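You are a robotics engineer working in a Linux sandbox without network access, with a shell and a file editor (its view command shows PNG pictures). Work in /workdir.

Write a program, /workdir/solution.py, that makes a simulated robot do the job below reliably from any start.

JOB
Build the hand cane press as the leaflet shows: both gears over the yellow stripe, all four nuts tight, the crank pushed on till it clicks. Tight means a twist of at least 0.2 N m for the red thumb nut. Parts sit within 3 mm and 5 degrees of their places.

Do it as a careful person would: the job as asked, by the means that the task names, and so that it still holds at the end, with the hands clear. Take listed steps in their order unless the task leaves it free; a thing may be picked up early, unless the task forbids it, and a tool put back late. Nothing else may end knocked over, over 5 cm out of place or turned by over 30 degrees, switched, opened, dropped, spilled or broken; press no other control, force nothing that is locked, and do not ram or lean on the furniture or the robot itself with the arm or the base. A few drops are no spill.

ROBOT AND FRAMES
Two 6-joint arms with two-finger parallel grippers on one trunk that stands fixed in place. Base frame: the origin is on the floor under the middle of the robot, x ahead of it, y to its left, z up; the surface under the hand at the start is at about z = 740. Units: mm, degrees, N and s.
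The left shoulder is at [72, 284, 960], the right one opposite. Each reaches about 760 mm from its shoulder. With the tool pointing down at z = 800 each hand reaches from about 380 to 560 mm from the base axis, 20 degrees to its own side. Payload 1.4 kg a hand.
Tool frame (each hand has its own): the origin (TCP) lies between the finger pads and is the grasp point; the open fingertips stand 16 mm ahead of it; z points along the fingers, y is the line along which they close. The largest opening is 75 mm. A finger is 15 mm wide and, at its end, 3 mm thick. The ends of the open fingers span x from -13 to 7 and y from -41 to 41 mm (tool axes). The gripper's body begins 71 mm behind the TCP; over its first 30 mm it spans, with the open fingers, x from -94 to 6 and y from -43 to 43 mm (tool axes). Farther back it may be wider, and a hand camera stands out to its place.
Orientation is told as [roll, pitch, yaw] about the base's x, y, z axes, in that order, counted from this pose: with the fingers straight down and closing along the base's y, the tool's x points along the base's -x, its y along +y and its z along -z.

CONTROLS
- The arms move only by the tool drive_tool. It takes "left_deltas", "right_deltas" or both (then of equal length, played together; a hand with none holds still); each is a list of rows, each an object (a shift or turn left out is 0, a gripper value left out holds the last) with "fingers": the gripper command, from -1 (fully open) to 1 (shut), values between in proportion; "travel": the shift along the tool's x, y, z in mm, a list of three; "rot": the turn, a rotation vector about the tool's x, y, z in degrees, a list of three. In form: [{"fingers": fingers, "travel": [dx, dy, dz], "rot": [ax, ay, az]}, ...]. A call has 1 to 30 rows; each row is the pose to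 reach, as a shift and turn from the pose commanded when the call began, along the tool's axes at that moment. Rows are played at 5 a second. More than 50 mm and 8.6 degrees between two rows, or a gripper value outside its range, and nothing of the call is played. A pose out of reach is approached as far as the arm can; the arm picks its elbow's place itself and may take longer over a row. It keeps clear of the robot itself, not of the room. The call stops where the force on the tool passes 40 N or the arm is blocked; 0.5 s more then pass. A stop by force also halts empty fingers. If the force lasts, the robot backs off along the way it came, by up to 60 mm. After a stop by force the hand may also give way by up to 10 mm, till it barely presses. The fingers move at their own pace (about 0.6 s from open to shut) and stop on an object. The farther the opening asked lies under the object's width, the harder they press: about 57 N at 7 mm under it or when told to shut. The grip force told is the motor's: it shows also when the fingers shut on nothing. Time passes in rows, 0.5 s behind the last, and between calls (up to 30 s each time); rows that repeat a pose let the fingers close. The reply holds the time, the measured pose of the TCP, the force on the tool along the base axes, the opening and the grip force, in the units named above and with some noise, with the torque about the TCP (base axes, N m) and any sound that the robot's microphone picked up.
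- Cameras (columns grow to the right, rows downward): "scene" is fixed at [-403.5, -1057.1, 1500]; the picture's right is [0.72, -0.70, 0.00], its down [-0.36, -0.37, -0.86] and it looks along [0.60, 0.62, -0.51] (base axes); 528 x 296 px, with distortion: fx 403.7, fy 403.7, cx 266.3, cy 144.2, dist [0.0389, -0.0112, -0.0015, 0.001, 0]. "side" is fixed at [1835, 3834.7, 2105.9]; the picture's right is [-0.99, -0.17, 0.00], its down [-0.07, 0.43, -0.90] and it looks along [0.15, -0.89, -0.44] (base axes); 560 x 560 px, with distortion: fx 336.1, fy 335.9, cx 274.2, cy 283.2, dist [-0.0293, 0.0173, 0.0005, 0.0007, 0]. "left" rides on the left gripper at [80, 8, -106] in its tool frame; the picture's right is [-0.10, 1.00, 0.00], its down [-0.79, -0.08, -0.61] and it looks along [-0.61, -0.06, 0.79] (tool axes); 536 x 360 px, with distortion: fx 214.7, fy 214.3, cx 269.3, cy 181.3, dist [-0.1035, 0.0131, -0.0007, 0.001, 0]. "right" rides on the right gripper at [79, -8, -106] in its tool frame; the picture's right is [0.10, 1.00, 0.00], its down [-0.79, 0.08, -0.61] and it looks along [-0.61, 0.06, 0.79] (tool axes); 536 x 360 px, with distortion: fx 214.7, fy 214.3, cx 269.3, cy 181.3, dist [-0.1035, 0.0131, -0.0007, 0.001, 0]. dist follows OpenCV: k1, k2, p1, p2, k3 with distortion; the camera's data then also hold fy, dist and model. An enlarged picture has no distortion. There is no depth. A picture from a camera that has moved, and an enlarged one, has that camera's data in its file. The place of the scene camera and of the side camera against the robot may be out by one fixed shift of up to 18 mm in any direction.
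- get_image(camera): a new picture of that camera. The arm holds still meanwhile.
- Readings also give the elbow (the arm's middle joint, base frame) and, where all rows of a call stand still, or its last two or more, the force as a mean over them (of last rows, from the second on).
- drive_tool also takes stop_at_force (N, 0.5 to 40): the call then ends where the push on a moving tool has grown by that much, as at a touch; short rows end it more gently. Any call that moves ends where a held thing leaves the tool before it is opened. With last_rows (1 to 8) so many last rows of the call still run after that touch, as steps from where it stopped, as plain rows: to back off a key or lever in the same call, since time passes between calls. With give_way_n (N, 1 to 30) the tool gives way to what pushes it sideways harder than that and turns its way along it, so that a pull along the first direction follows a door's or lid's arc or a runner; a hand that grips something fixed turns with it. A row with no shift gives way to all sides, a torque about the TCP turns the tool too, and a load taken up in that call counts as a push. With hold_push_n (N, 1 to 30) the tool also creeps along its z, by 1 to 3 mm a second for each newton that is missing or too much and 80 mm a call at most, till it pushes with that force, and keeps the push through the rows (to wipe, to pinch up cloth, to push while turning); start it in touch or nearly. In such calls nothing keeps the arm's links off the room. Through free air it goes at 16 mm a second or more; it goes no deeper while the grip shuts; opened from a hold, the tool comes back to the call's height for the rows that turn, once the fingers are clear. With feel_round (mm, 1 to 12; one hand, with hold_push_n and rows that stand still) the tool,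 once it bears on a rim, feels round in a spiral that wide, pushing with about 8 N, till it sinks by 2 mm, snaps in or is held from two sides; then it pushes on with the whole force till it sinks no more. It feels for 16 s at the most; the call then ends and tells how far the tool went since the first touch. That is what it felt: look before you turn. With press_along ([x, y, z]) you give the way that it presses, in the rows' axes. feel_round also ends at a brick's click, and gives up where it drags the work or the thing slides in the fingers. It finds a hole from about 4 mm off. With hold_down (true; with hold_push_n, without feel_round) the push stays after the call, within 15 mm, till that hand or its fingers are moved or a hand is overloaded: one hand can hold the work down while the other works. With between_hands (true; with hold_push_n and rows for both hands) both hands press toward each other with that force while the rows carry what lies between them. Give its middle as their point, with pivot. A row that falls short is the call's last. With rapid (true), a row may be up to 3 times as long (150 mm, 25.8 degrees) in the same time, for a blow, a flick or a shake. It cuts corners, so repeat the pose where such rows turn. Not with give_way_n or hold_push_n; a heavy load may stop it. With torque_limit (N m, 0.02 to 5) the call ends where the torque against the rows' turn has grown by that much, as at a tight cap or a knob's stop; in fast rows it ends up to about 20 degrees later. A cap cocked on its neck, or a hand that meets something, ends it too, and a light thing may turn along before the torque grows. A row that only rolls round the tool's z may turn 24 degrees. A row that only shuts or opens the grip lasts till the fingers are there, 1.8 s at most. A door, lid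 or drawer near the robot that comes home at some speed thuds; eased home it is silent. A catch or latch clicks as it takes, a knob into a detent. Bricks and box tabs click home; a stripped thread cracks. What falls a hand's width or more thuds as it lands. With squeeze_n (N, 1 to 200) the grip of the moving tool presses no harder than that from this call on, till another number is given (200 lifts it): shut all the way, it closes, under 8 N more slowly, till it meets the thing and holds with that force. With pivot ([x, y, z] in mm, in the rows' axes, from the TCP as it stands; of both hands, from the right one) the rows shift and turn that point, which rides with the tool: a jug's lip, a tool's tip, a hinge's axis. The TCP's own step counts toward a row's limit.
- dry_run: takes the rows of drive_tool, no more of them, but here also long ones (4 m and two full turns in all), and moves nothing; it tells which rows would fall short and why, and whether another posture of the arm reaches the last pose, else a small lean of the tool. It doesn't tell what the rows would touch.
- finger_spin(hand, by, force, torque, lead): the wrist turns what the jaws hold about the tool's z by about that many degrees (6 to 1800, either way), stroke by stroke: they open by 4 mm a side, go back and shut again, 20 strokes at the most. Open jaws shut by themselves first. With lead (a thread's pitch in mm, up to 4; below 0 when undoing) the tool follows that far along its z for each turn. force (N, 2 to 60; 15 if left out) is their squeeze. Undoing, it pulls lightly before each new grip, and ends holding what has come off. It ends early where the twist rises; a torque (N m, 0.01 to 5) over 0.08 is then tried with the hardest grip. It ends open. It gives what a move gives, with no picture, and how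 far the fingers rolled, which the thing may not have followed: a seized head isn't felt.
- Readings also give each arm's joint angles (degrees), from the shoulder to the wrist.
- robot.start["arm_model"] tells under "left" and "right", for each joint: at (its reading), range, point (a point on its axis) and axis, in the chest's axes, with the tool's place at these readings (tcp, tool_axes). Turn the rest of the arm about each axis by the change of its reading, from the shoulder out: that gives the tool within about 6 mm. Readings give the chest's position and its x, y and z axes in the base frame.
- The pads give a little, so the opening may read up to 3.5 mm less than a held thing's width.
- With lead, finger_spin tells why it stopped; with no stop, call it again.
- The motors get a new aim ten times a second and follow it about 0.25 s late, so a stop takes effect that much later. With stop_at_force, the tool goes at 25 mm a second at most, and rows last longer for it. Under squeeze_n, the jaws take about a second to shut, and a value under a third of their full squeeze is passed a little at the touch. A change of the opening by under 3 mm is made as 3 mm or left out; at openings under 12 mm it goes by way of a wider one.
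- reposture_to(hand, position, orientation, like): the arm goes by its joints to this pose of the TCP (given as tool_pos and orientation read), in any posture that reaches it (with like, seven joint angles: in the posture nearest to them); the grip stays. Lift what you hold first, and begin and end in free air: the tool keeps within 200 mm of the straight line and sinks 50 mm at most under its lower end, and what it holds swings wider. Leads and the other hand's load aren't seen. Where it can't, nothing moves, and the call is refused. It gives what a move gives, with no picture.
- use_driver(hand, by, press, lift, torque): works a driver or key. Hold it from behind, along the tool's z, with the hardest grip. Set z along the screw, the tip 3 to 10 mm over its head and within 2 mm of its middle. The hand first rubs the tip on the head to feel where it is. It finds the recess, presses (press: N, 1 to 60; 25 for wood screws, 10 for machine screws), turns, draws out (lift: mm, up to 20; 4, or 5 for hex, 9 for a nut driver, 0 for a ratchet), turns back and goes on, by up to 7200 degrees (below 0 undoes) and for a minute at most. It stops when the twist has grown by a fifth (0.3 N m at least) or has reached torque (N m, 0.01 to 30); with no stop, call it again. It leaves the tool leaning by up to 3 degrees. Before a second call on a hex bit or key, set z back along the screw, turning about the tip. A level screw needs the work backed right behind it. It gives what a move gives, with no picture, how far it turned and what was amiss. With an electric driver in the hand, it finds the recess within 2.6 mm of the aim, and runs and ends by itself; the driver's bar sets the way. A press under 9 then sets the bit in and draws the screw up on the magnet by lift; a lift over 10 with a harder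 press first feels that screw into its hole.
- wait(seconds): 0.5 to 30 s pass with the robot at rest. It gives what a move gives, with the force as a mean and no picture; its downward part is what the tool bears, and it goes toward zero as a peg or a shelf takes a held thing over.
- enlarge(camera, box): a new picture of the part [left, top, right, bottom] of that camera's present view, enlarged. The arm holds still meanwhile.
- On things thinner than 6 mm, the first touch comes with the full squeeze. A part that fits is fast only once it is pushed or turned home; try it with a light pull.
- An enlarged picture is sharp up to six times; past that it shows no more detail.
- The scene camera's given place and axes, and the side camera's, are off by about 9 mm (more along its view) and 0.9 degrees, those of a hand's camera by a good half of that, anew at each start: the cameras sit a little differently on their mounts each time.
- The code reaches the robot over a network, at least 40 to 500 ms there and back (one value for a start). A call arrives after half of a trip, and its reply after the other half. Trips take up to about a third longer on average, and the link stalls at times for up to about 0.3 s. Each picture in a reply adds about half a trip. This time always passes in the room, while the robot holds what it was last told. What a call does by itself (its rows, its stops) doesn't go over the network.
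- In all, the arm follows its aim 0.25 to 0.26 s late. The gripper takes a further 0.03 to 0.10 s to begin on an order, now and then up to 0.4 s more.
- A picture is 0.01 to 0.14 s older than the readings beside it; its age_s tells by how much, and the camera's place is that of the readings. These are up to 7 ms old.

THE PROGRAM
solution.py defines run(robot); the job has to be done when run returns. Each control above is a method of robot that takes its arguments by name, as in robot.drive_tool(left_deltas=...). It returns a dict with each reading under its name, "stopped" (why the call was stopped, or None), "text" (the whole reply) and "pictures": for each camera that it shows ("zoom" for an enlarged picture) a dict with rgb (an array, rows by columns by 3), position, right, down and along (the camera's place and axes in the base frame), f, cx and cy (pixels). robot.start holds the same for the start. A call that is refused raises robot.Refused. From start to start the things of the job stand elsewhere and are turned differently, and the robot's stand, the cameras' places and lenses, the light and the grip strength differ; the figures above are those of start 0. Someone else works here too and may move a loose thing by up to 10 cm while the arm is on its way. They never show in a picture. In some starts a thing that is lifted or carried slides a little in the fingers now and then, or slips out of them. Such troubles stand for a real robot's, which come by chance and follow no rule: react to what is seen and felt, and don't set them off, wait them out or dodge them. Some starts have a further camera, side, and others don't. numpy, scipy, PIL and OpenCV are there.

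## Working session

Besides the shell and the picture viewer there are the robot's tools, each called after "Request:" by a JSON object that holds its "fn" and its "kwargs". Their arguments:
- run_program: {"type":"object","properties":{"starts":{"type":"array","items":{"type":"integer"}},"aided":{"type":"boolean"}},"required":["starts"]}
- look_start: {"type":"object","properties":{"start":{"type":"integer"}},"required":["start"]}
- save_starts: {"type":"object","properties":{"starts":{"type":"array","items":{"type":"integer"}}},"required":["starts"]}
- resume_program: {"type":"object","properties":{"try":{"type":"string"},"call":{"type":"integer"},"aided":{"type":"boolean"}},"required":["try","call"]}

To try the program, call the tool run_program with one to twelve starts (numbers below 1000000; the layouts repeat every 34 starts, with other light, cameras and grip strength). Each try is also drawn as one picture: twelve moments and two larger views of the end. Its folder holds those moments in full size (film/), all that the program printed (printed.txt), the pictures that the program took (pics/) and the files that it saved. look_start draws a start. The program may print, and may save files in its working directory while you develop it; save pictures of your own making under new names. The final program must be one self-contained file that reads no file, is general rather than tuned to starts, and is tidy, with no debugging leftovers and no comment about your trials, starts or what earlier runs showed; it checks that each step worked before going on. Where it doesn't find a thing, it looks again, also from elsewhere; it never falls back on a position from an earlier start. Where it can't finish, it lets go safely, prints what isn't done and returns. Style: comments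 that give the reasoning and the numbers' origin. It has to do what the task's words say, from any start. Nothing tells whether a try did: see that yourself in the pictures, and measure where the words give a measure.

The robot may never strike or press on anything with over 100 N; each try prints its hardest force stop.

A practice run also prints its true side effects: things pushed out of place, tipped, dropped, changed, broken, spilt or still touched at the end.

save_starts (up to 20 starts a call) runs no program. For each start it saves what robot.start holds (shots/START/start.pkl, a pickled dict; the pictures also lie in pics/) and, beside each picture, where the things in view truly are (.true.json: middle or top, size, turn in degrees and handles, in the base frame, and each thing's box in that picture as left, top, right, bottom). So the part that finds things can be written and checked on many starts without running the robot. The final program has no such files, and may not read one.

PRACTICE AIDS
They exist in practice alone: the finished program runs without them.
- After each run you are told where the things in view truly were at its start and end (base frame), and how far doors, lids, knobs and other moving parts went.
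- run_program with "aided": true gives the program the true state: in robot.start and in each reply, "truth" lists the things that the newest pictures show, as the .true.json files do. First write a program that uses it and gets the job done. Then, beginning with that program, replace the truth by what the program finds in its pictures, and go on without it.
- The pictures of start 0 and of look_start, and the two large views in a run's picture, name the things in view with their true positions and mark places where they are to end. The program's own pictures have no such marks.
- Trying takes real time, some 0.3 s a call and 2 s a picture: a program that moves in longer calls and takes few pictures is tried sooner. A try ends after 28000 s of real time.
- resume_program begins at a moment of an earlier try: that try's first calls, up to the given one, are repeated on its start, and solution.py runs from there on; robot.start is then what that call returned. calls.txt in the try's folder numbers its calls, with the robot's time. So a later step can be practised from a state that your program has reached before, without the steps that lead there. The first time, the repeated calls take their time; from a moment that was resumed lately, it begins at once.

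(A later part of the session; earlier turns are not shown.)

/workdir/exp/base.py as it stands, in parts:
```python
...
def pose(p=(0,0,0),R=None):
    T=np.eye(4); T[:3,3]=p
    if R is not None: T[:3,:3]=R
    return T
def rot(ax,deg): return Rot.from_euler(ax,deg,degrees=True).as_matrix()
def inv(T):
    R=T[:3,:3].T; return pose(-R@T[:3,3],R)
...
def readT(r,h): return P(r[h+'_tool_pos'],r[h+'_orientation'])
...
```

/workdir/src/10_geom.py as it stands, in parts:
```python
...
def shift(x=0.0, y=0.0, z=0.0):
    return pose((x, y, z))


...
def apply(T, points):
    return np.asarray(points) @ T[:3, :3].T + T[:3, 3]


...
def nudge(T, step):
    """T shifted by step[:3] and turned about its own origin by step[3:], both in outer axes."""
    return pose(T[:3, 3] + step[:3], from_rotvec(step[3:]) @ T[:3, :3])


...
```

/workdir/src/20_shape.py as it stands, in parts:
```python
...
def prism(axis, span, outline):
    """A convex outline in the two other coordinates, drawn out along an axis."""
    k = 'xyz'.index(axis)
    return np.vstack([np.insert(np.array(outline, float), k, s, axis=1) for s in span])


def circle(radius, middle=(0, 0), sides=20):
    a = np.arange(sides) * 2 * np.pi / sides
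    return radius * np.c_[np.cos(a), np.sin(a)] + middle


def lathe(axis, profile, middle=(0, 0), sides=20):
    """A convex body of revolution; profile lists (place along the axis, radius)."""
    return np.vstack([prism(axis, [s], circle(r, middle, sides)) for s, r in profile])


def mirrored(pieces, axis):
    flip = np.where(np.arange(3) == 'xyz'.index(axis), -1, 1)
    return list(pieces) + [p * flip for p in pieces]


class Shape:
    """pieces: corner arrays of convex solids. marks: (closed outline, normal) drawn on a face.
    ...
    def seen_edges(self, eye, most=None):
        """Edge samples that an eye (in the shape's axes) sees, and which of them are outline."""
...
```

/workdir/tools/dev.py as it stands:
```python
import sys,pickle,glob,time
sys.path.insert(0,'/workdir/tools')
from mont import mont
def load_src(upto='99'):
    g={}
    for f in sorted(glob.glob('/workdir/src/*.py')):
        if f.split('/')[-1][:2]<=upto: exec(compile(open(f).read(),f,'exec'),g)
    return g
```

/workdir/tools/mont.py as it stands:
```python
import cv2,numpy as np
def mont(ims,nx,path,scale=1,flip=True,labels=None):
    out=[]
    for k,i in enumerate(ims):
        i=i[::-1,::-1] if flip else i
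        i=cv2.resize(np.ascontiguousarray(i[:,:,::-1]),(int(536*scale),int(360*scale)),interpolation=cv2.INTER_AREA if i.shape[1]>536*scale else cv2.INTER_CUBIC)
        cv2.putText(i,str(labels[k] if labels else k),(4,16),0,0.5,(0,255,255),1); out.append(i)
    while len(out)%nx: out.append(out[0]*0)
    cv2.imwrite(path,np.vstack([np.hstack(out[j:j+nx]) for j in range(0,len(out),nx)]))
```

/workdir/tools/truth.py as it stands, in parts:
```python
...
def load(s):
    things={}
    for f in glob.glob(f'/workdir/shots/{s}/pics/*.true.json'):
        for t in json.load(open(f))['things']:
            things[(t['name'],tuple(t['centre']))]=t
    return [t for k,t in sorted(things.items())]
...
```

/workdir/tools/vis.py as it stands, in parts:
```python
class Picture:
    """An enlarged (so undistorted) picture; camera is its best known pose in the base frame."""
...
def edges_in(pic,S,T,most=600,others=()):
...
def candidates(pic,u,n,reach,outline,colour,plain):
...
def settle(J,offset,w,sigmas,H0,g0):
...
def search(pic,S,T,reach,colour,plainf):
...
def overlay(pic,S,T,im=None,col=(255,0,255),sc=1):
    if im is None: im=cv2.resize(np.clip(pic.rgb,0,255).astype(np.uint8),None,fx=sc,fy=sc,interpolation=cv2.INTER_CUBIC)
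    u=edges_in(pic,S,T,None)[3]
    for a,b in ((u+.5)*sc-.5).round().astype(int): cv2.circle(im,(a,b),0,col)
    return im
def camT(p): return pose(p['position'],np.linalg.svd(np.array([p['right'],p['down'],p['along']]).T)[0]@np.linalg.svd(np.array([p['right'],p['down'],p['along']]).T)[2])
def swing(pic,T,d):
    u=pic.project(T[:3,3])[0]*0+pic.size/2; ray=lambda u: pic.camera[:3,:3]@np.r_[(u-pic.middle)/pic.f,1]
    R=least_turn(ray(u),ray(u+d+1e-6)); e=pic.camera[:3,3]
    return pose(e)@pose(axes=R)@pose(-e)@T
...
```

View /workdir/view/a.png

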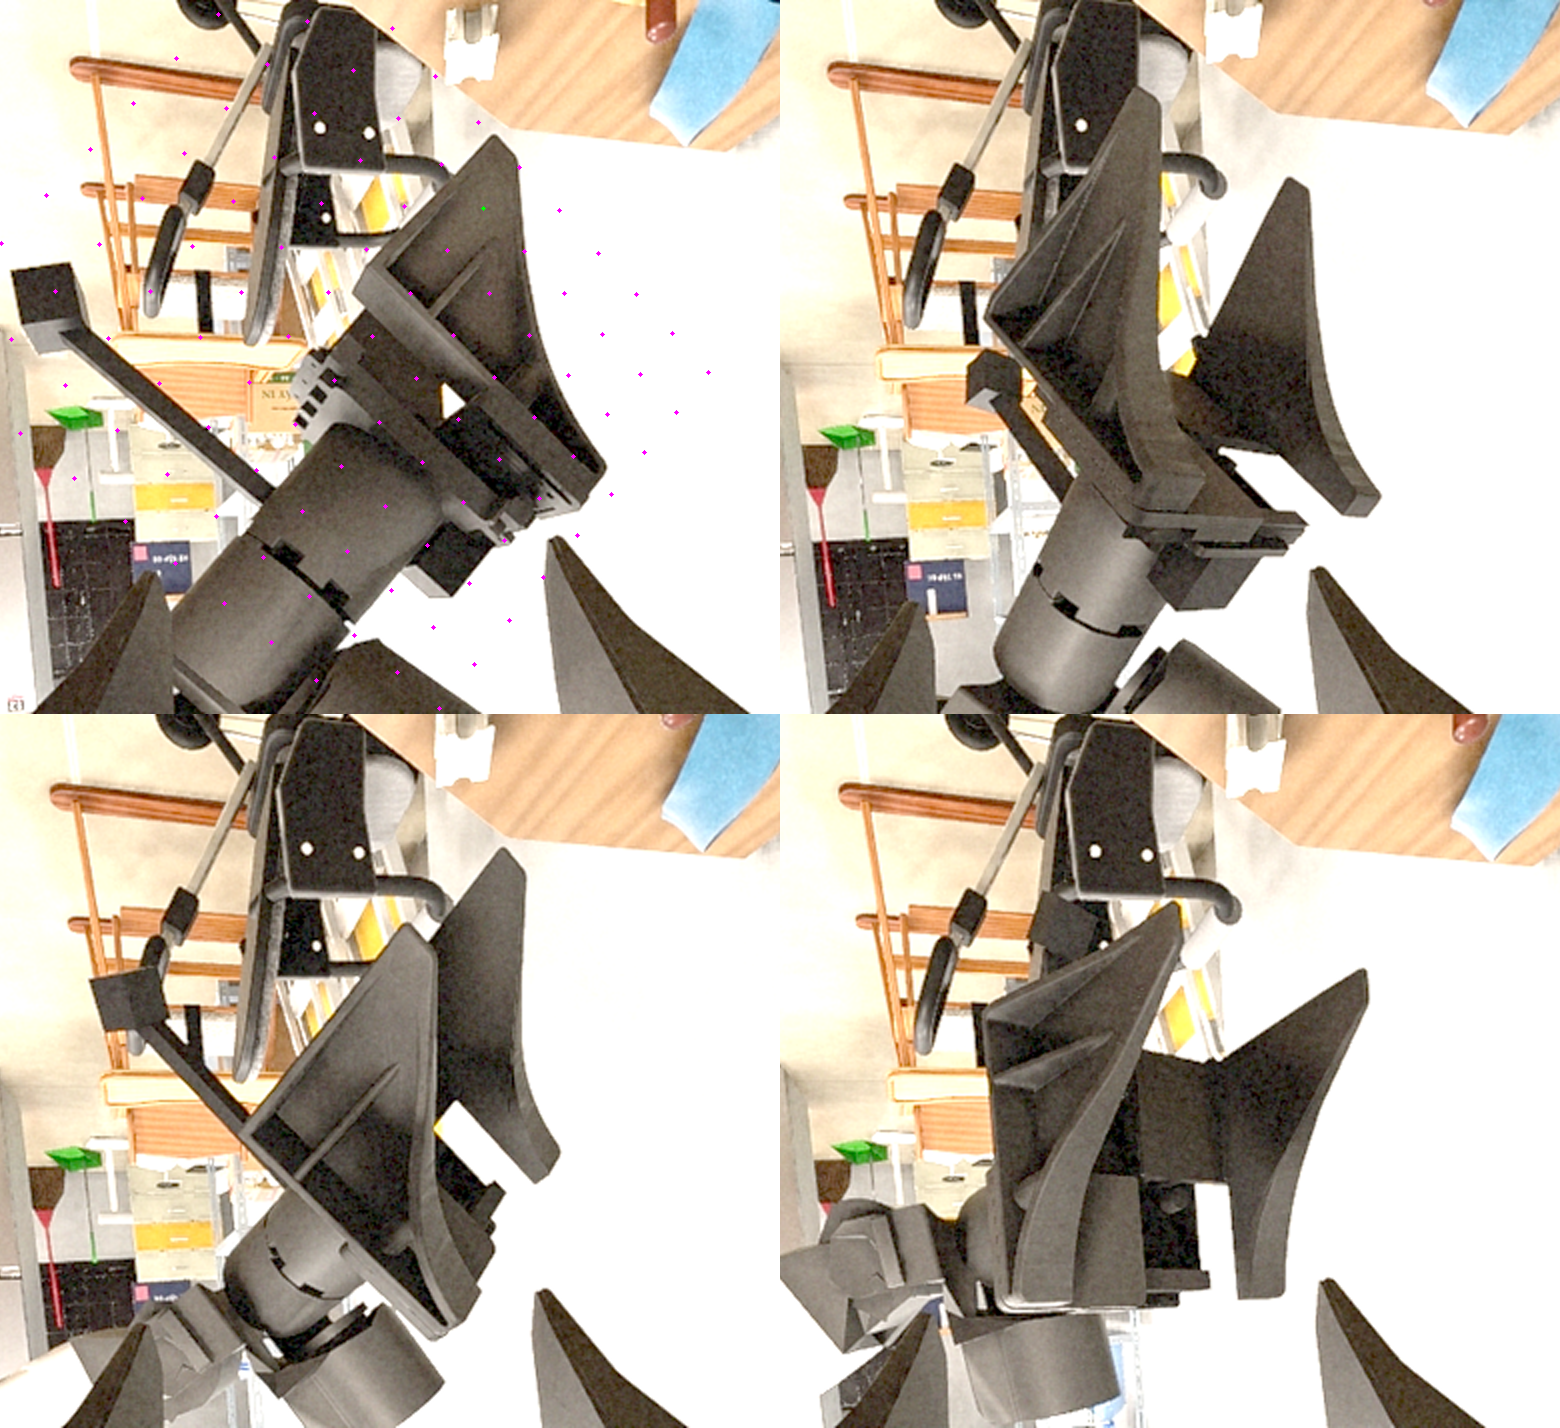

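```bash
cd /workdir; export OPENBLAS_NUM_THREADS=1; cat >> tools/vis.py <<'E'
def groupfit(P,free,groups,iters=4,reaches=(6,4),prior=3.0,pitch=1.0,colour=None,sig=(20,5),quiet=False,minsc=0.3):
    # groups: [T, [(pic, build(P), others)], T0]
    for it in range(iters):
        A=np.eye(len(free))/prior**2; b=np.zeros(len(free)); sc=[]; cache={}
        for g in groups:
            H0=np.diag(1/np.repeat(sig if len(g)<4 else g[3],3)**2.)
            for pic,build,oth in g[1]:
                if build not in cache:
                    S=Shape(*build(P),pitch=pitch); dC=[]
                    for n in free:
                        pc,mk=build({**P,n:P[n]+1e-3}); dC.append((np.vstack(list(pc)+[m for m,_ in mk])-S.corners)/1e-3)
                    cache[build]=S,np.array(dC).reshape(len(free),len(S.corners),3)
            for reach in reaches:
                T=g[0]; parts=[]
                for pic,build,oth in g[1]:
                    S,dC=cache[build]
                    k,outline,X,u,n,J=edges_in(pic,S,T,400,oth)
                    if len(k)<10: continue
                    off,w=candidates(pic,u,n,reach,outline,colour,np.ones(len(k),bool))
                    dX=(dC[:,S.ends[k,0]]*(1-S.part[k])+dC[:,S.ends[k,1]]*S.part[k])@T[:3,:3].T
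                    parts.append((np.c_[J,np.radians(np.cross(X-T[:3,3],J))],off,w,(dX*J).sum(2).T))
                if not parts: break
                J6,off,w,Jp=[np.vstack(a) for a in zip(*parts)]
                step,H,tot,aim,w=settle(J6,off,w,np.geomspace(reach/2,max(reach/5,0.8),4),H0,H0@gap(T,g[2]))
                g[0]=nudge(T,step)
            if not parts: sc.append(0); continue
            r=aim-J6@step; sc.append(np.mean(tot/(tot+.1)))
            if sc[-1]<minsc: continue
            Hi=np.linalg.inv(H+H0); B=(Jp.T*w)@J6
            A+=(Jp.T*w)@Jp-B@Hi@B.T; b+=(Jp.T*w)@r-B@Hi@((J6.T*w)@r+H0@gap(g[0],g[2]))
        if free:
            d=np.linalg.solve(A,b)
            for n,x in zip(free,d): P[n]=P[n]+1.2*x
    if not quiet:
        sd=np.sqrt(np.diag(np.linalg.inv(A))) if free else []
        print(' '.join(f'{n}={P[n]:.2f}({s:.1f})' for n,s in zip(free,sd)),'| score',np.mean(sc).round(3))
    return np.array(sc)
E
cat > /tmp/fing.py <<'E'
sys_=__import__('sys'); sys_.path.insert(0,'/workdir/tools'); sys_.path.insert(0,'/workdir/exp')
from dev import *
import base
globals().update(load_src('20')); exec(open('/workdir/tools/vis.py').read())
np.set_printoptions(precision=2,suppress=True,linewidth=200)
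Z=[16,4,-12,-30,-48,-62]
P={}
for i,(lo,hi,t,tl) in enumerate([(-4,4,2.5,2.5),(-13,5,5,5),(-21,6,9,8),(-34,7,17,12),(-55,8,25,15),(-80,8,31,16)]):
    P.update({f'lo{i}':lo,f'hi{i}':hi,f't{i}':t,f'tl{i}':tl,f'y{i}':0})
P['z1']=4;P['z2']=-12;P['z0']=16;P['z3']=-30;P['z4']=-48;P['z5']=-62
def finger(P,w):
    sec=[np.array([(P[f'lo{i}'],w/2+P[f'y{i}'],P[f'z{i}']),(P[f'hi{i}'],w/2+P[f'y{i}'],P[f'z{i}']),(P[f'hi{i}'],w/2+P[f't{i}'],P[f'z{i}']),(P[f'lo{i}'],w/2+P[f'tl{i}'],P[f'z{i}'])]) for i in range(6)]
    return mirrored([np.vstack(sec[i:i+2]) for i in range(5)],'y'),[]
builds={}
def B(w): return builds.setdefault(round(w),lambda P,w=w:finger(P,w))
body=Shape([box((-94,8),(-45,45),(-100,-66))])
groups=[]
for run in ('010_start1','010_start16'):
    L=pickle.load(open(f'/workdir/runs/{run}/shots.pkl','rb'))
    for h in ('right','left'):
        vs=[]
        for s in L:
            if s['tag']=='fing' and s['h']==h and s['r'][h+'_opening']>5:
                T=base.readT(s['r'],h); vs.append((Picture(s['pic'],inv(T)@camT(s['pic'])),B(s['r'][h+'_opening']),[(body,np.eye(4),3)]))
        for v in vs: v[0].camera=vs[0][0].camera
        groups.append([np.eye(4),vs,np.eye(4),(4,0.5)])
    for s in L:
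        if s['tag']=='grip':
            T=base.readT(s['r'],'right'); pic=Picture(s['pic'],inv(T)@camT(s['pic']))
            S=Shape(*finger(P,75)); sc,d=search(pic,S,np.eye(4),50,None,None)
            groups.append([swing(pic,np.eye(4),d),[(pic,B(75),[])],np.eye(4),(20,4)])
groupfit(P,[],groups,2,(20,14,8))
free=[k for k in P if k not in('z0','z3','z4','z5','y0','y1')]
groupfit(P,free,groups,5,(12,8),prior=1.5)
groupfit(P,free,groups,5,(6,4),prior=1.5)
for g in groups: print(gap(np.eye(4),g[0]))
def ov(g,k=0):
    pic,b,_=g[1][k]; im=(255*np.clip(pic.rgb/140,0,1)**0.55).astype(np.uint8); return overlay(pic,Shape(*b(P),pitch=1),g[0],im)
mont([ov(groups[0]),ov(groups[1],2),ov(groups[2]),ov(groups[3]),ov(groups[4]),ov(groups[5])],3,'/workdir/view/a.png',flip=False)
pickle.dump(P,open('/tmp/fingP.pkl','wb'))
E
python3 /tmp/fing.py
```

```text
 | score 0.653
lo0=-3.14(0.6) hi0=8.18(0.5) t0=2.57(0.2) tl0=0.39(0.1) lo1=-12.62(0.8) hi1=8.68(0.5) t1=4.28(0.2) tl1=1.27(0.4) lo2=-25.83(0.6) hi2=9.16(0.5) t2=7.02(0.2) tl2=6.42(0.4) y2=0.72(0.1) lo3=-40.16(0.5) hi3=9.66(0.5) t3=14.26(0.2) tl3=12.76(0.3) y3=1.61(0.1) lo4=-61.19(0.6) hi4=8.33(0.5) t4=23.11(0.3) tl4=20.45(0.3) y4=0.84(0.1) lo5=-90.69(0.5) hi5=8.33(0.5) t5=27.98(0.3) tl5=23.67(0.3) y5=0.71(0.1) z1=5.09(1.0) z2=-11.77(0.6) | score 0.758
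lo0=-3.63(0.5) hi0=7.55(0.4) t0=2.47(0.1) tl0=-0.05(0.3) lo1=-12.68(0.7) hi1=7.71(0.4) t1=4.17(0.1) tl1=1.05(0.3) lo2=-26.86(0.5) hi2=8.16(0.4) t2=7.15(0.1) tl2=5.47(0.2) y2=0.73(0.0) lo3=-42.55(0.5) hi3=8.72(0.4) t3=14.73(0.1) tl3=12.14(0.2) y3=1.80(0.0) lo4=-63.05(0.5) hi4=7.82(0.5) t4=23.35(0.2) tl4=21.45(0.2) y4=1.49(0.1) lo5=-93.52(0.5) hi5=8.37(0.5) t5=28.07(0.2) tl5=25.58(0.2) y5=0.90(0.1) z1=6.38(0.7) z2=-11.10(0.3) | score 0.668
[-1.97 -0.63  7.13  0.81  0.6  -0.29]
[-2.71  1.3  -2.23  0.3   1.    0.01]
[ 5.24 -3.6   7.42  1.03  0.98 -1.72]
[ 2.88 -0.67  6.35  1.77  1.75 -2.2 ]
[ 3.75 -9.03  2.16 -0.26 -0.47 -2.04]
[ 7.68 -4.13 -1.24 -0.55 -1.3  -3.65]
[-4.49 -3.66  0.48  0.67  0.25 -0.01]
[-4.63 -0.09  4.29  0.39  0.43  0.06]
[ -9.19  -7.23 -11.92   3.06  -2.96  -1.03]
[ -0.62  -9.28 -13.39   3.46   1.37  -5.97]
[ -7.69  -3.79 -17.95  -0.43  -0.73  -5.03]
[-13.15  -2.   -17.04  -1.93  -1.53  -6.12]
```

View /workdir/view/a.png

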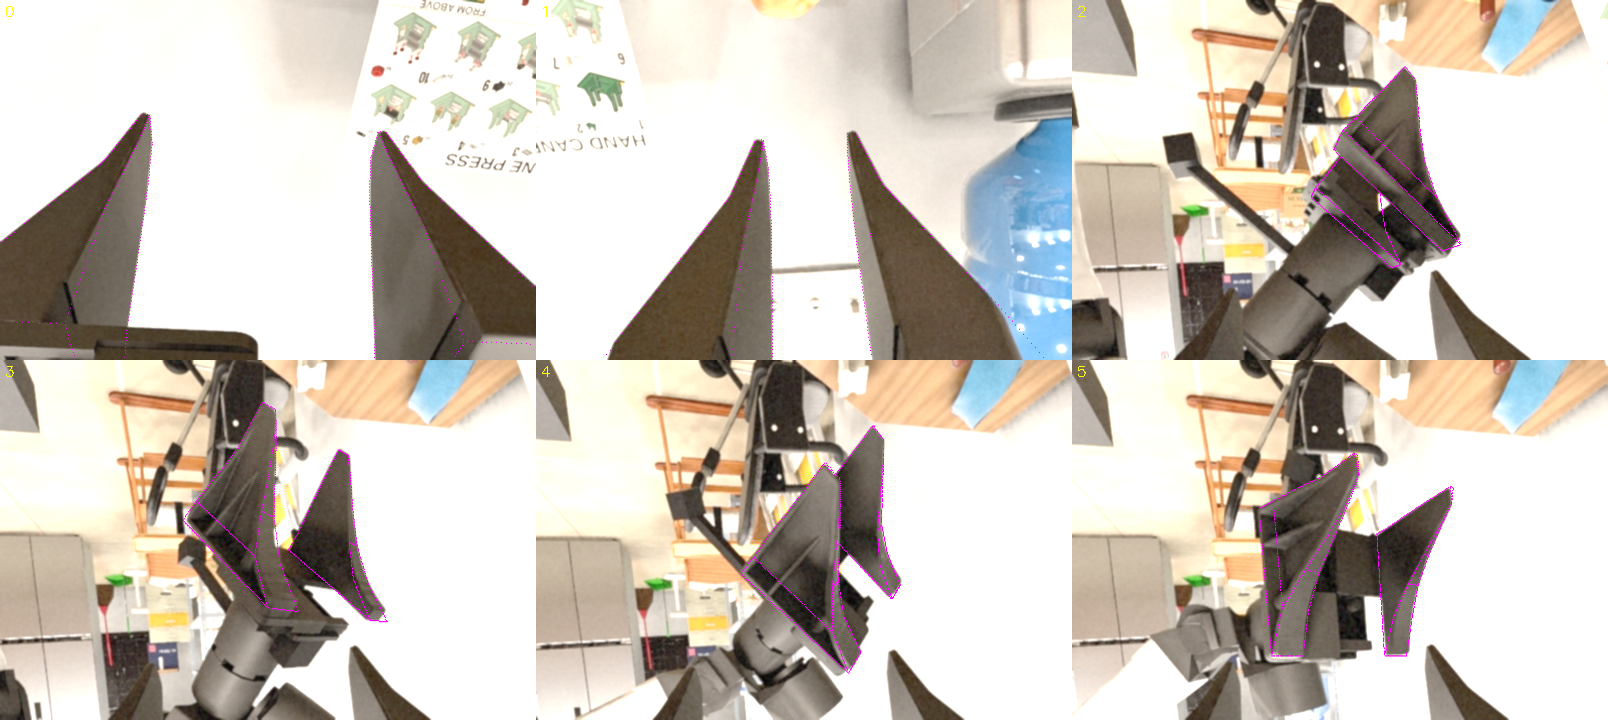

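```bash
cd /workdir; python3 - <<'E'
import sys,pickle; sys.path.insert(0,'/workdir/tools')
from mont import *
L=pickle.load(open('/workdir/runs/010_start1/shots.pkl','rb'))+pickle.load(open('/workdir/runs/010_start16/shots.pkl','rb'))
def pick(tag,ks):
    idx=[i for i,s in enumerate(L) if s['tag']==tag]; return [idx[int(k*(len(idx)-1))] for k in ks]
idx=pick('crank',[0,.3,.55,.95])+pick('long-shafted roller',[0,.3,.6,1])+pick('juice pan',[0,.8])+pick('pulp strainer',[0.1,.9])
mont([L[i]['pic']['rgb'] for i in idx],3,'/workdir/view/a.png',labels=idx)
E
```

```text
(no output)
```

View /workdir/view/a.png

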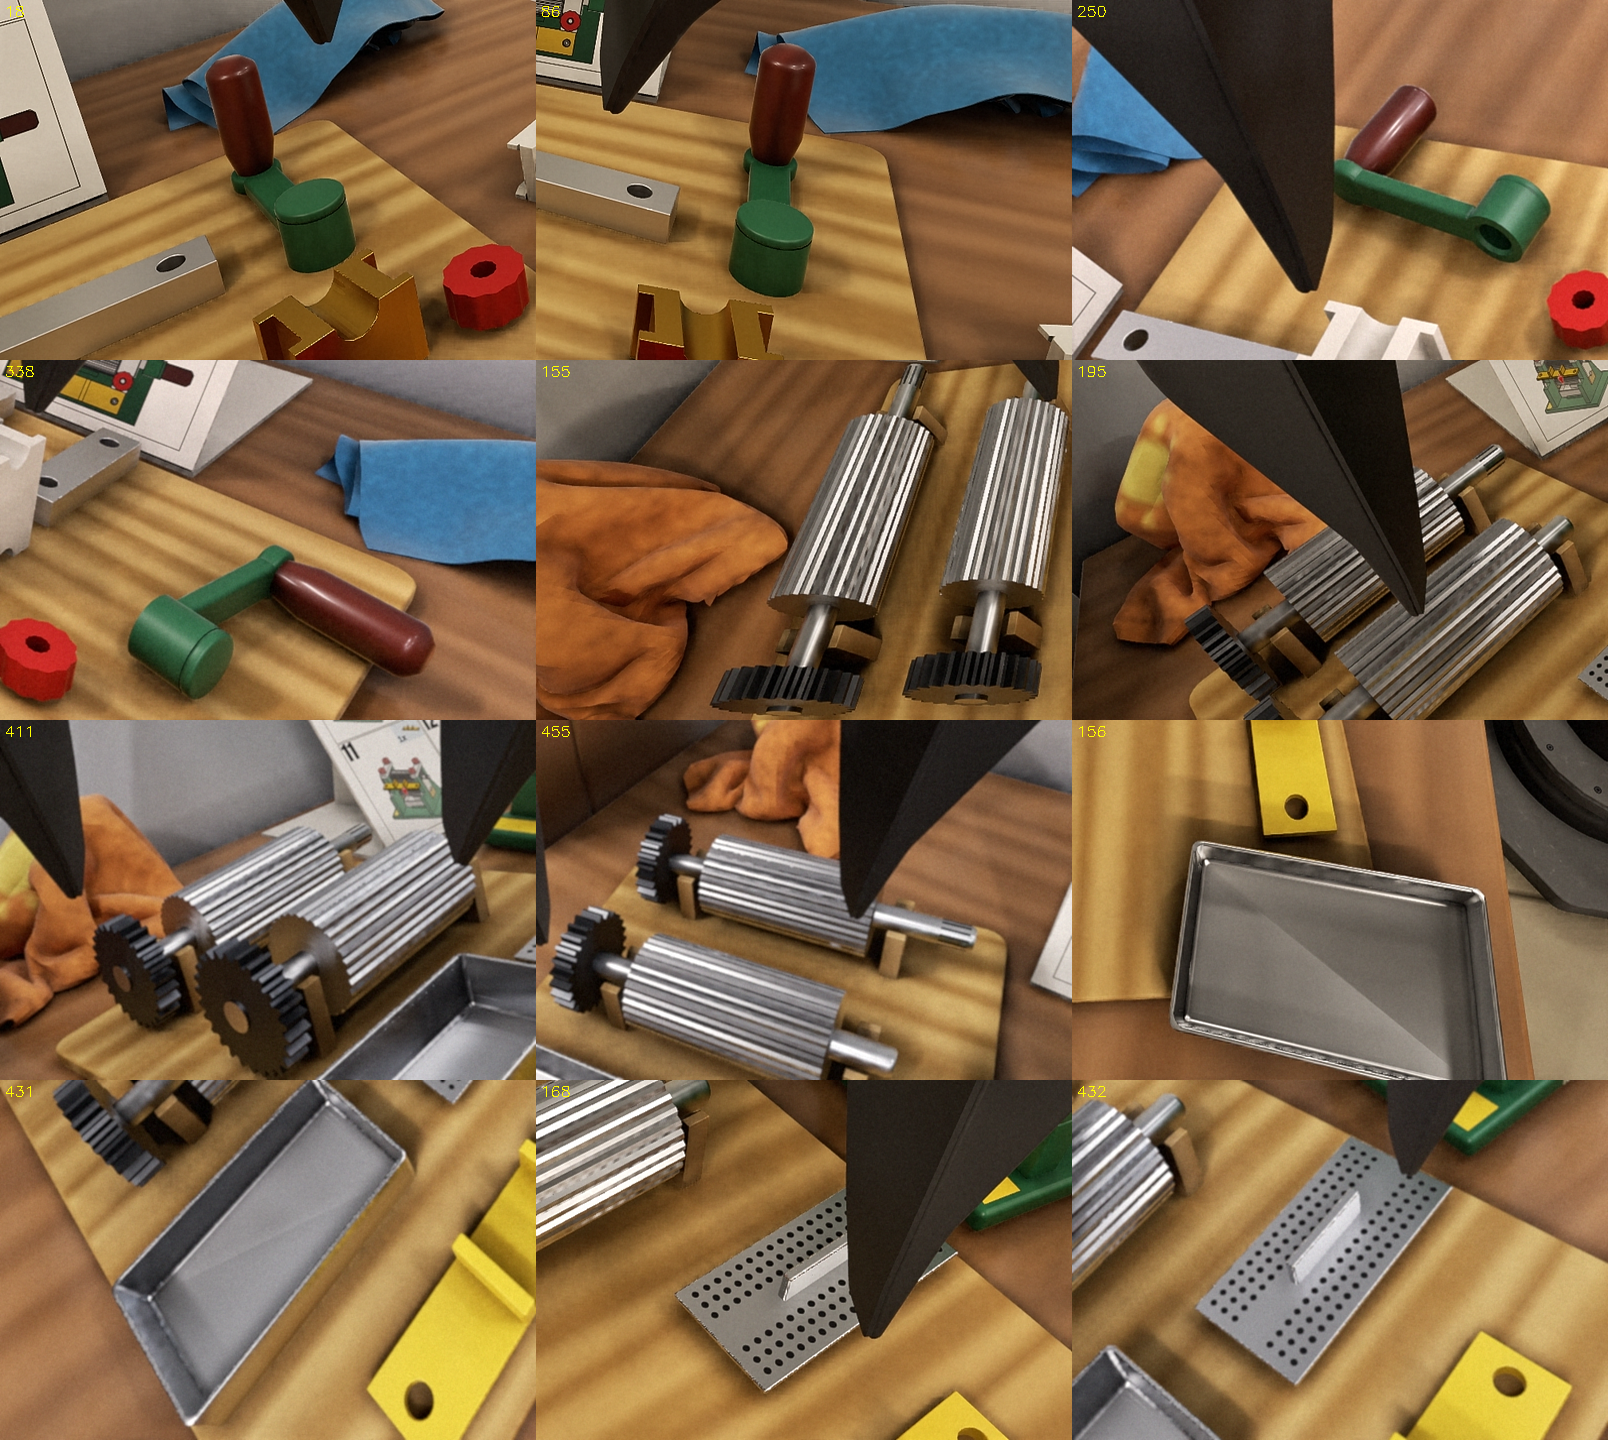

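```bash
cd /workdir; export OPENBLAS_NUM_THREADS=1; cat > tools/partsP.py <<'E'
def ring(axis,at,r,mid,sgn,sides=16):
    return prism(axis,[at],circle(r,mid,sides)),np.eye(3)['xyz'.index(axis)]*sgn
def blockb(top,bottom):
    def b(P):
        X=(-P['hx'],P['hx']);h=P['h'];r=P['r'];c=P['c']
        a=np.linspace(0,1,5)*np.arccos(np.clip(c/r,-.9,.9)); ys=list(r*np.sin(a))+[P['web']]; zs=list(h+c-r*np.cos(a))+[h]
        pcs=[prism('x',X,[(ys[i],zs[i] if top else h),(ys[i+1],zs[i+1] if top else h),(ys[i+1],-zs[i+1] if bottom else -h),(ys[i],-zs[i] if bottom else -h)]) for i in range(5)]
        pcs+=mirrored([box((P['g'],P['hx']),(P['web'],P['hy']),(-h,h))],'x')
        return mirrored(pcs,'y'),[]
    return b
def bridgeb(P): return [box((-P['hx'],P['hx']),(-P['hy'],P['hy']),(-P['h'],P['h']))],[ring('z',s*P['h'],P['r'],(0,t*P['y']),s) for s in(1,-1) for t in (1,-1)]
def nutb(P): return [lathe('z',[(-P['h'],P['R']),(P['h'],P['R'])],sides=24)],[ring('z',s*P['h'],P['r'],(0,0),s) for s in(1,-1)]
def feedb(P):
    return [box((-P['hx'],P['hx']),(-P['hy'],P['hy']),(-12,P['t']))]+mirrored([box((P['f0'],P['f1']),(P['fy0'],P['fy1']),(P['t'],P['h']))],'x'),[ring('z',z,P['r'],(t*P['x'],P['y']),s) for s,z in((1,P['t']),(-1,-12)) for t in(1,-1)]
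def panb(P):
    X,Y,x,y,h,t=P['X'],P['Y'],P['x'],P['y'],P['h'],P['t']
    wall=[np.array([(s*x,y,-13),(s*x,y-t,-13),(s*X,Y,h),(s*X,Y-t,h)]) for s in(1,-1)]
    end=[np.array([(x,s*y,-13),(x-t,s*y,-13),(X,s*Y,h),(X-t,s*Y,h)]) for s in(1,-1)]
    return mirrored([np.vstack(wall)],'y')+mirrored([np.vstack(end)],'x')+[box((-x,x),(-y,y),(-13,-11.5))],[]
def strb(P):
    return [box((-P['hx'],P['hx']),(-P['hy'],P['hy']),(P['z']-1.5,P['z'])),box((-P['fx'],P['fx']),(-P['fy'],P['fy']),(P['z'],P['h']))],[]
def rollb(P):
    return [lathe('x',[(P['g0'],P['gr']),(P['g1'],P['gr'])],sides=32),lathe('x',[(-P['b'],P['br']),(P['b'],P['br'])],sides=32),lathe('x',[(P['g1'],P['sr']),(P['e']-1,P['sr']),(P['e'],P['sr']-1)],sides=16)],[ring('x',P['g0'],P['sr'],(0,0),-1)]
def crankb(P):
    # socket opens towards -x at x=0, arm hangs down
    L=P['L']
    return [lathe('x',[(0,P['R']),(P['H'],P['R'])],sides=24),box((P['a0'],P['a1']),(-P['w'],P['w']),(-L,0)),lathe('x',[(P['b0'],P['br']),(P['b1'],P['br'])],(0,-L)),
      lathe('x',[(P['b1'],P['h0']),(P['hx1'],P['hr']),(P['hx2'],P['hr2']),(P['hx3'],P['h3'])],(0,-L))],[ring('x',0,P['r'],(0,0),-1)]
PARTS={'brass bearing block':(blockb(1,0),dict(hx=12.5,hy=20,h=14,r=7.5,c=0.5,web=15.5,g=8.7),['hy']),
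'white spacer block':(blockb(1,1),dict(hx=12.5,hy=20,h=27,r=7.5,c=0.5,web=15.5,g=8.7),['hy']),
'black top block':(blockb(0,1),dict(hx=12.5,hy=20,h=13,r=7.5,c=0.5,web=15.5,g=8.7),['hy']),
'clamp bridge':(bridgeb,dict(hx=11,hy=44,h=7,r=4.8,y=30.5),['hy']),
'red thumb nut':(nutb,dict(R=12.3,h=8,r=4),['h']),
'feed plate':(feedb,dict(hx=74,hy=15.5,t=-8,f0=20,f1=24,fy0=-15,fy1=15,h=12,r=5,x=65,y=0),['hx']),
'juice pan':(panb,dict(X=54,Y=29,x=52,y=27,h=13,t=1.5),['X']),
'pulp strainer':(strb,dict(hx=49,hy=24,z=-2,fx=18,fy=1.5,h=10.5),['hx','h']),
'short-shafted roller':(rollb,dict(g0=-92,g1=-82,gr=26,b=50,br=23,sr=7,e=80),['g0','e']),
'long-shafted roller':(rollb,dict(g0=-92,g1=-82,gr=26,b=50,br=23,sr=7,e=105),['g0']),
'crank':(crankb,dict(R=12,H=22,a0=0.5,a1=9,w=7,L=65,b0=0,b1=10,br=9,h0=6,hx1=20,hr=9.5,hx2=55,hr2=9.5,hx3=60,h3=6,r=7.3),['L'])}
E
cat > /tmp/p.py <<'E'
sys_=__import__('sys'); sys_.path.insert(0,'/workdir/tools'); sys_.path.insert(0,'/workdir/exp')
from dev import *
import base
globals().update(load_src('20')); exec(open('/workdir/tools/vis.py').read()); exec(open('/workdir/tools/partsP.py').read())
np.set_printoptions(precision=2,suppress=True,linewidth=200)
src=open('/tmp/fing.py').read(); exec(src[src.index('def finger'):src.index('builds=')])
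FING=Shape(*finger(pickle.load(open('/tmp/fingP.pkl','rb')),75))
LL={r:pickle.load(open(f'/workdir/runs/010_start{r}/shots.pkl','rb')) for r in (1,16)}
ims=[];out={}
for name in sys.argv[1:] or PARTS:
    name=[n for n in PARTS if n.startswith(name)][0]
    build,P,fixed=PARTS[name]; S=Shape(*build(P),pitch=1); groups=[]
    for run,L in LL.items():
      for i,s in enumerate(L):
        if s['tag']!=name: continue
        t=s['true']; pic=Picture(s['pic'],camT(s['pic']))
        if name=='crank':
            if run==1: Ts=[pose([x,-307,748],rot('z',a)@rot('y',-90)) for a in(-15,-10,-5,0,5,10) for x in (590,)]
            else: Ts=[pose([556,-269,760],rot('z',a)@rot('x',-90)@rot('x',b))@shift(-30,0,27) for a in range(-130,-70,8) for b in (0,180)]
        elif 'roller' in name: Ts=[pose(t['centre'],rot('z',-78))@shift(-S.middle[0])]
        else:
            if t['tilt']: continue
            Ts=[pose(t['centre'],rot('z',t['yaw']))]
        oth=[(FING,base.readT(s['r'],s['h']),7)]
        best=max([(*search(pic,S,T,120,None,None),T) for T in Ts],key=lambda a:a[0])
        T=swing(pic,best[2],best[1]); 
        if len(edges_in(pic,S,T,None,oth)[0])<0.6*len(S.seen_edges(apply(inv(T),pic.camera[:3,3]))[0]): continue
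        groups.append([T,[(pic,build,oth)],T,(8,3),(run,i)])
    free=[k for k in P if k not in fixed]
    sc=groupfit(P,[],groups,1,(20,14,8),quiet=True)
    sc=groupfit(P,free,groups,4,(14,8),prior=1,quiet=True,minsc=np.median(sc)*.85)
    sc=groupfit(P,free,groups,3,(8,5),prior=1,quiet=True,minsc=np.median(sc)*.85)
    print(name,len(groups),end=': '); sc=groupfit(P,free,groups,3,(5,3),prior=1,minsc=np.median(sc)*.85)
    S=Shape(*build(P),pitch=1)
    for j in np.argsort(-sc)[[1]]: ims.append(overlay(groups[j][1][0][0],S,groups[j][0],col=(0,255,255)))
    out[name]=(P,[(g[4],g[0],s) for g,s in zip(groups,sc)])
pickle.dump(out,open('/tmp/parts.pkl','wb'))
mont(ims,3,'/workdir/view/a.png')
E
time python3 /tmp/p.py
```

```text
brass bearing block 44: hx=12.66(0.0) h=13.78(0.0) r=7.43(0.0) c=-0.27(0.0) web=15.39(0.0) g=8.67(0.0) | score 0.729
white spacer block 35: hx=12.67(0.0) h=26.81(0.0) r=7.34(0.0) c=-0.10(0.0) web=15.39(0.0) g=8.63(0.0) | score 0.745
black top block 30: hx=12.60(0.0) h=12.81(0.0) r=7.50(0.0) c=0.05(0.1) web=15.43(0.0) g=8.73(0.0) | score 0.822
clamp bridge 40: hx=10.98(0.0) h=6.58(0.0) r=4.74(0.0) y=29.99(0.0) | score 0.734
red thumb nut 29: R=13.01(0.0) r=4.12(0.0) | score 0.703
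feed plate 17: hy=15.42(0.0) t=-7.36(0.1) f0=18.03(0.0) f1=23.90(0.0) fy0=-15.05(0.1) fy1=15.36(0.1) h=10.26(0.1) r=4.78(0.0) x=63.91(0.0) y=0.04(0.0) | score 0.827
juice pan 16: Y=28.52(0.0) x=52.51(0.1) y=26.81(0.1) h=14.07(0.2) t=1.62(0.0) | score 0.709
pulp strainer 21: hy=23.69(0.0) z=-2.63(0.1) fx=20.18(0.0) fy=1.38(0.0) | score 0.79
short-shafted roller 19: g1=-80.05(0.1) gr=27.80(0.1) b=51.27(0.0) br=22.86(0.0) sr=6.98(0.0) | score 0.613
long-shafted roller 14: g1=-80.07(0.1) gr=27.25(0.1) b=50.82(0.1) br=22.90(0.0) sr=6.55(0.0) e=106.54(0.3) | score 0.582
crank 20: R=11.55(0.0) H=21.83(0.1) a0=0.81(0.1) a1=7.08(0.1) w=6.69(0.0) b0=1.01(0.1) b1=9.78(0.1) br=9.47(0.0) h0=7.25(0.1) hx1=18.42(0.3) hr=9.55(0.0) hx2=51.53(0.2) hr2=9.29(0.0) hx3=54.88(0.2) h3=5.49(0.1) r=8.00(0.1) | score 0.735
real	0m30.352s
user	0m29.238s
sys	0m1.093s
```

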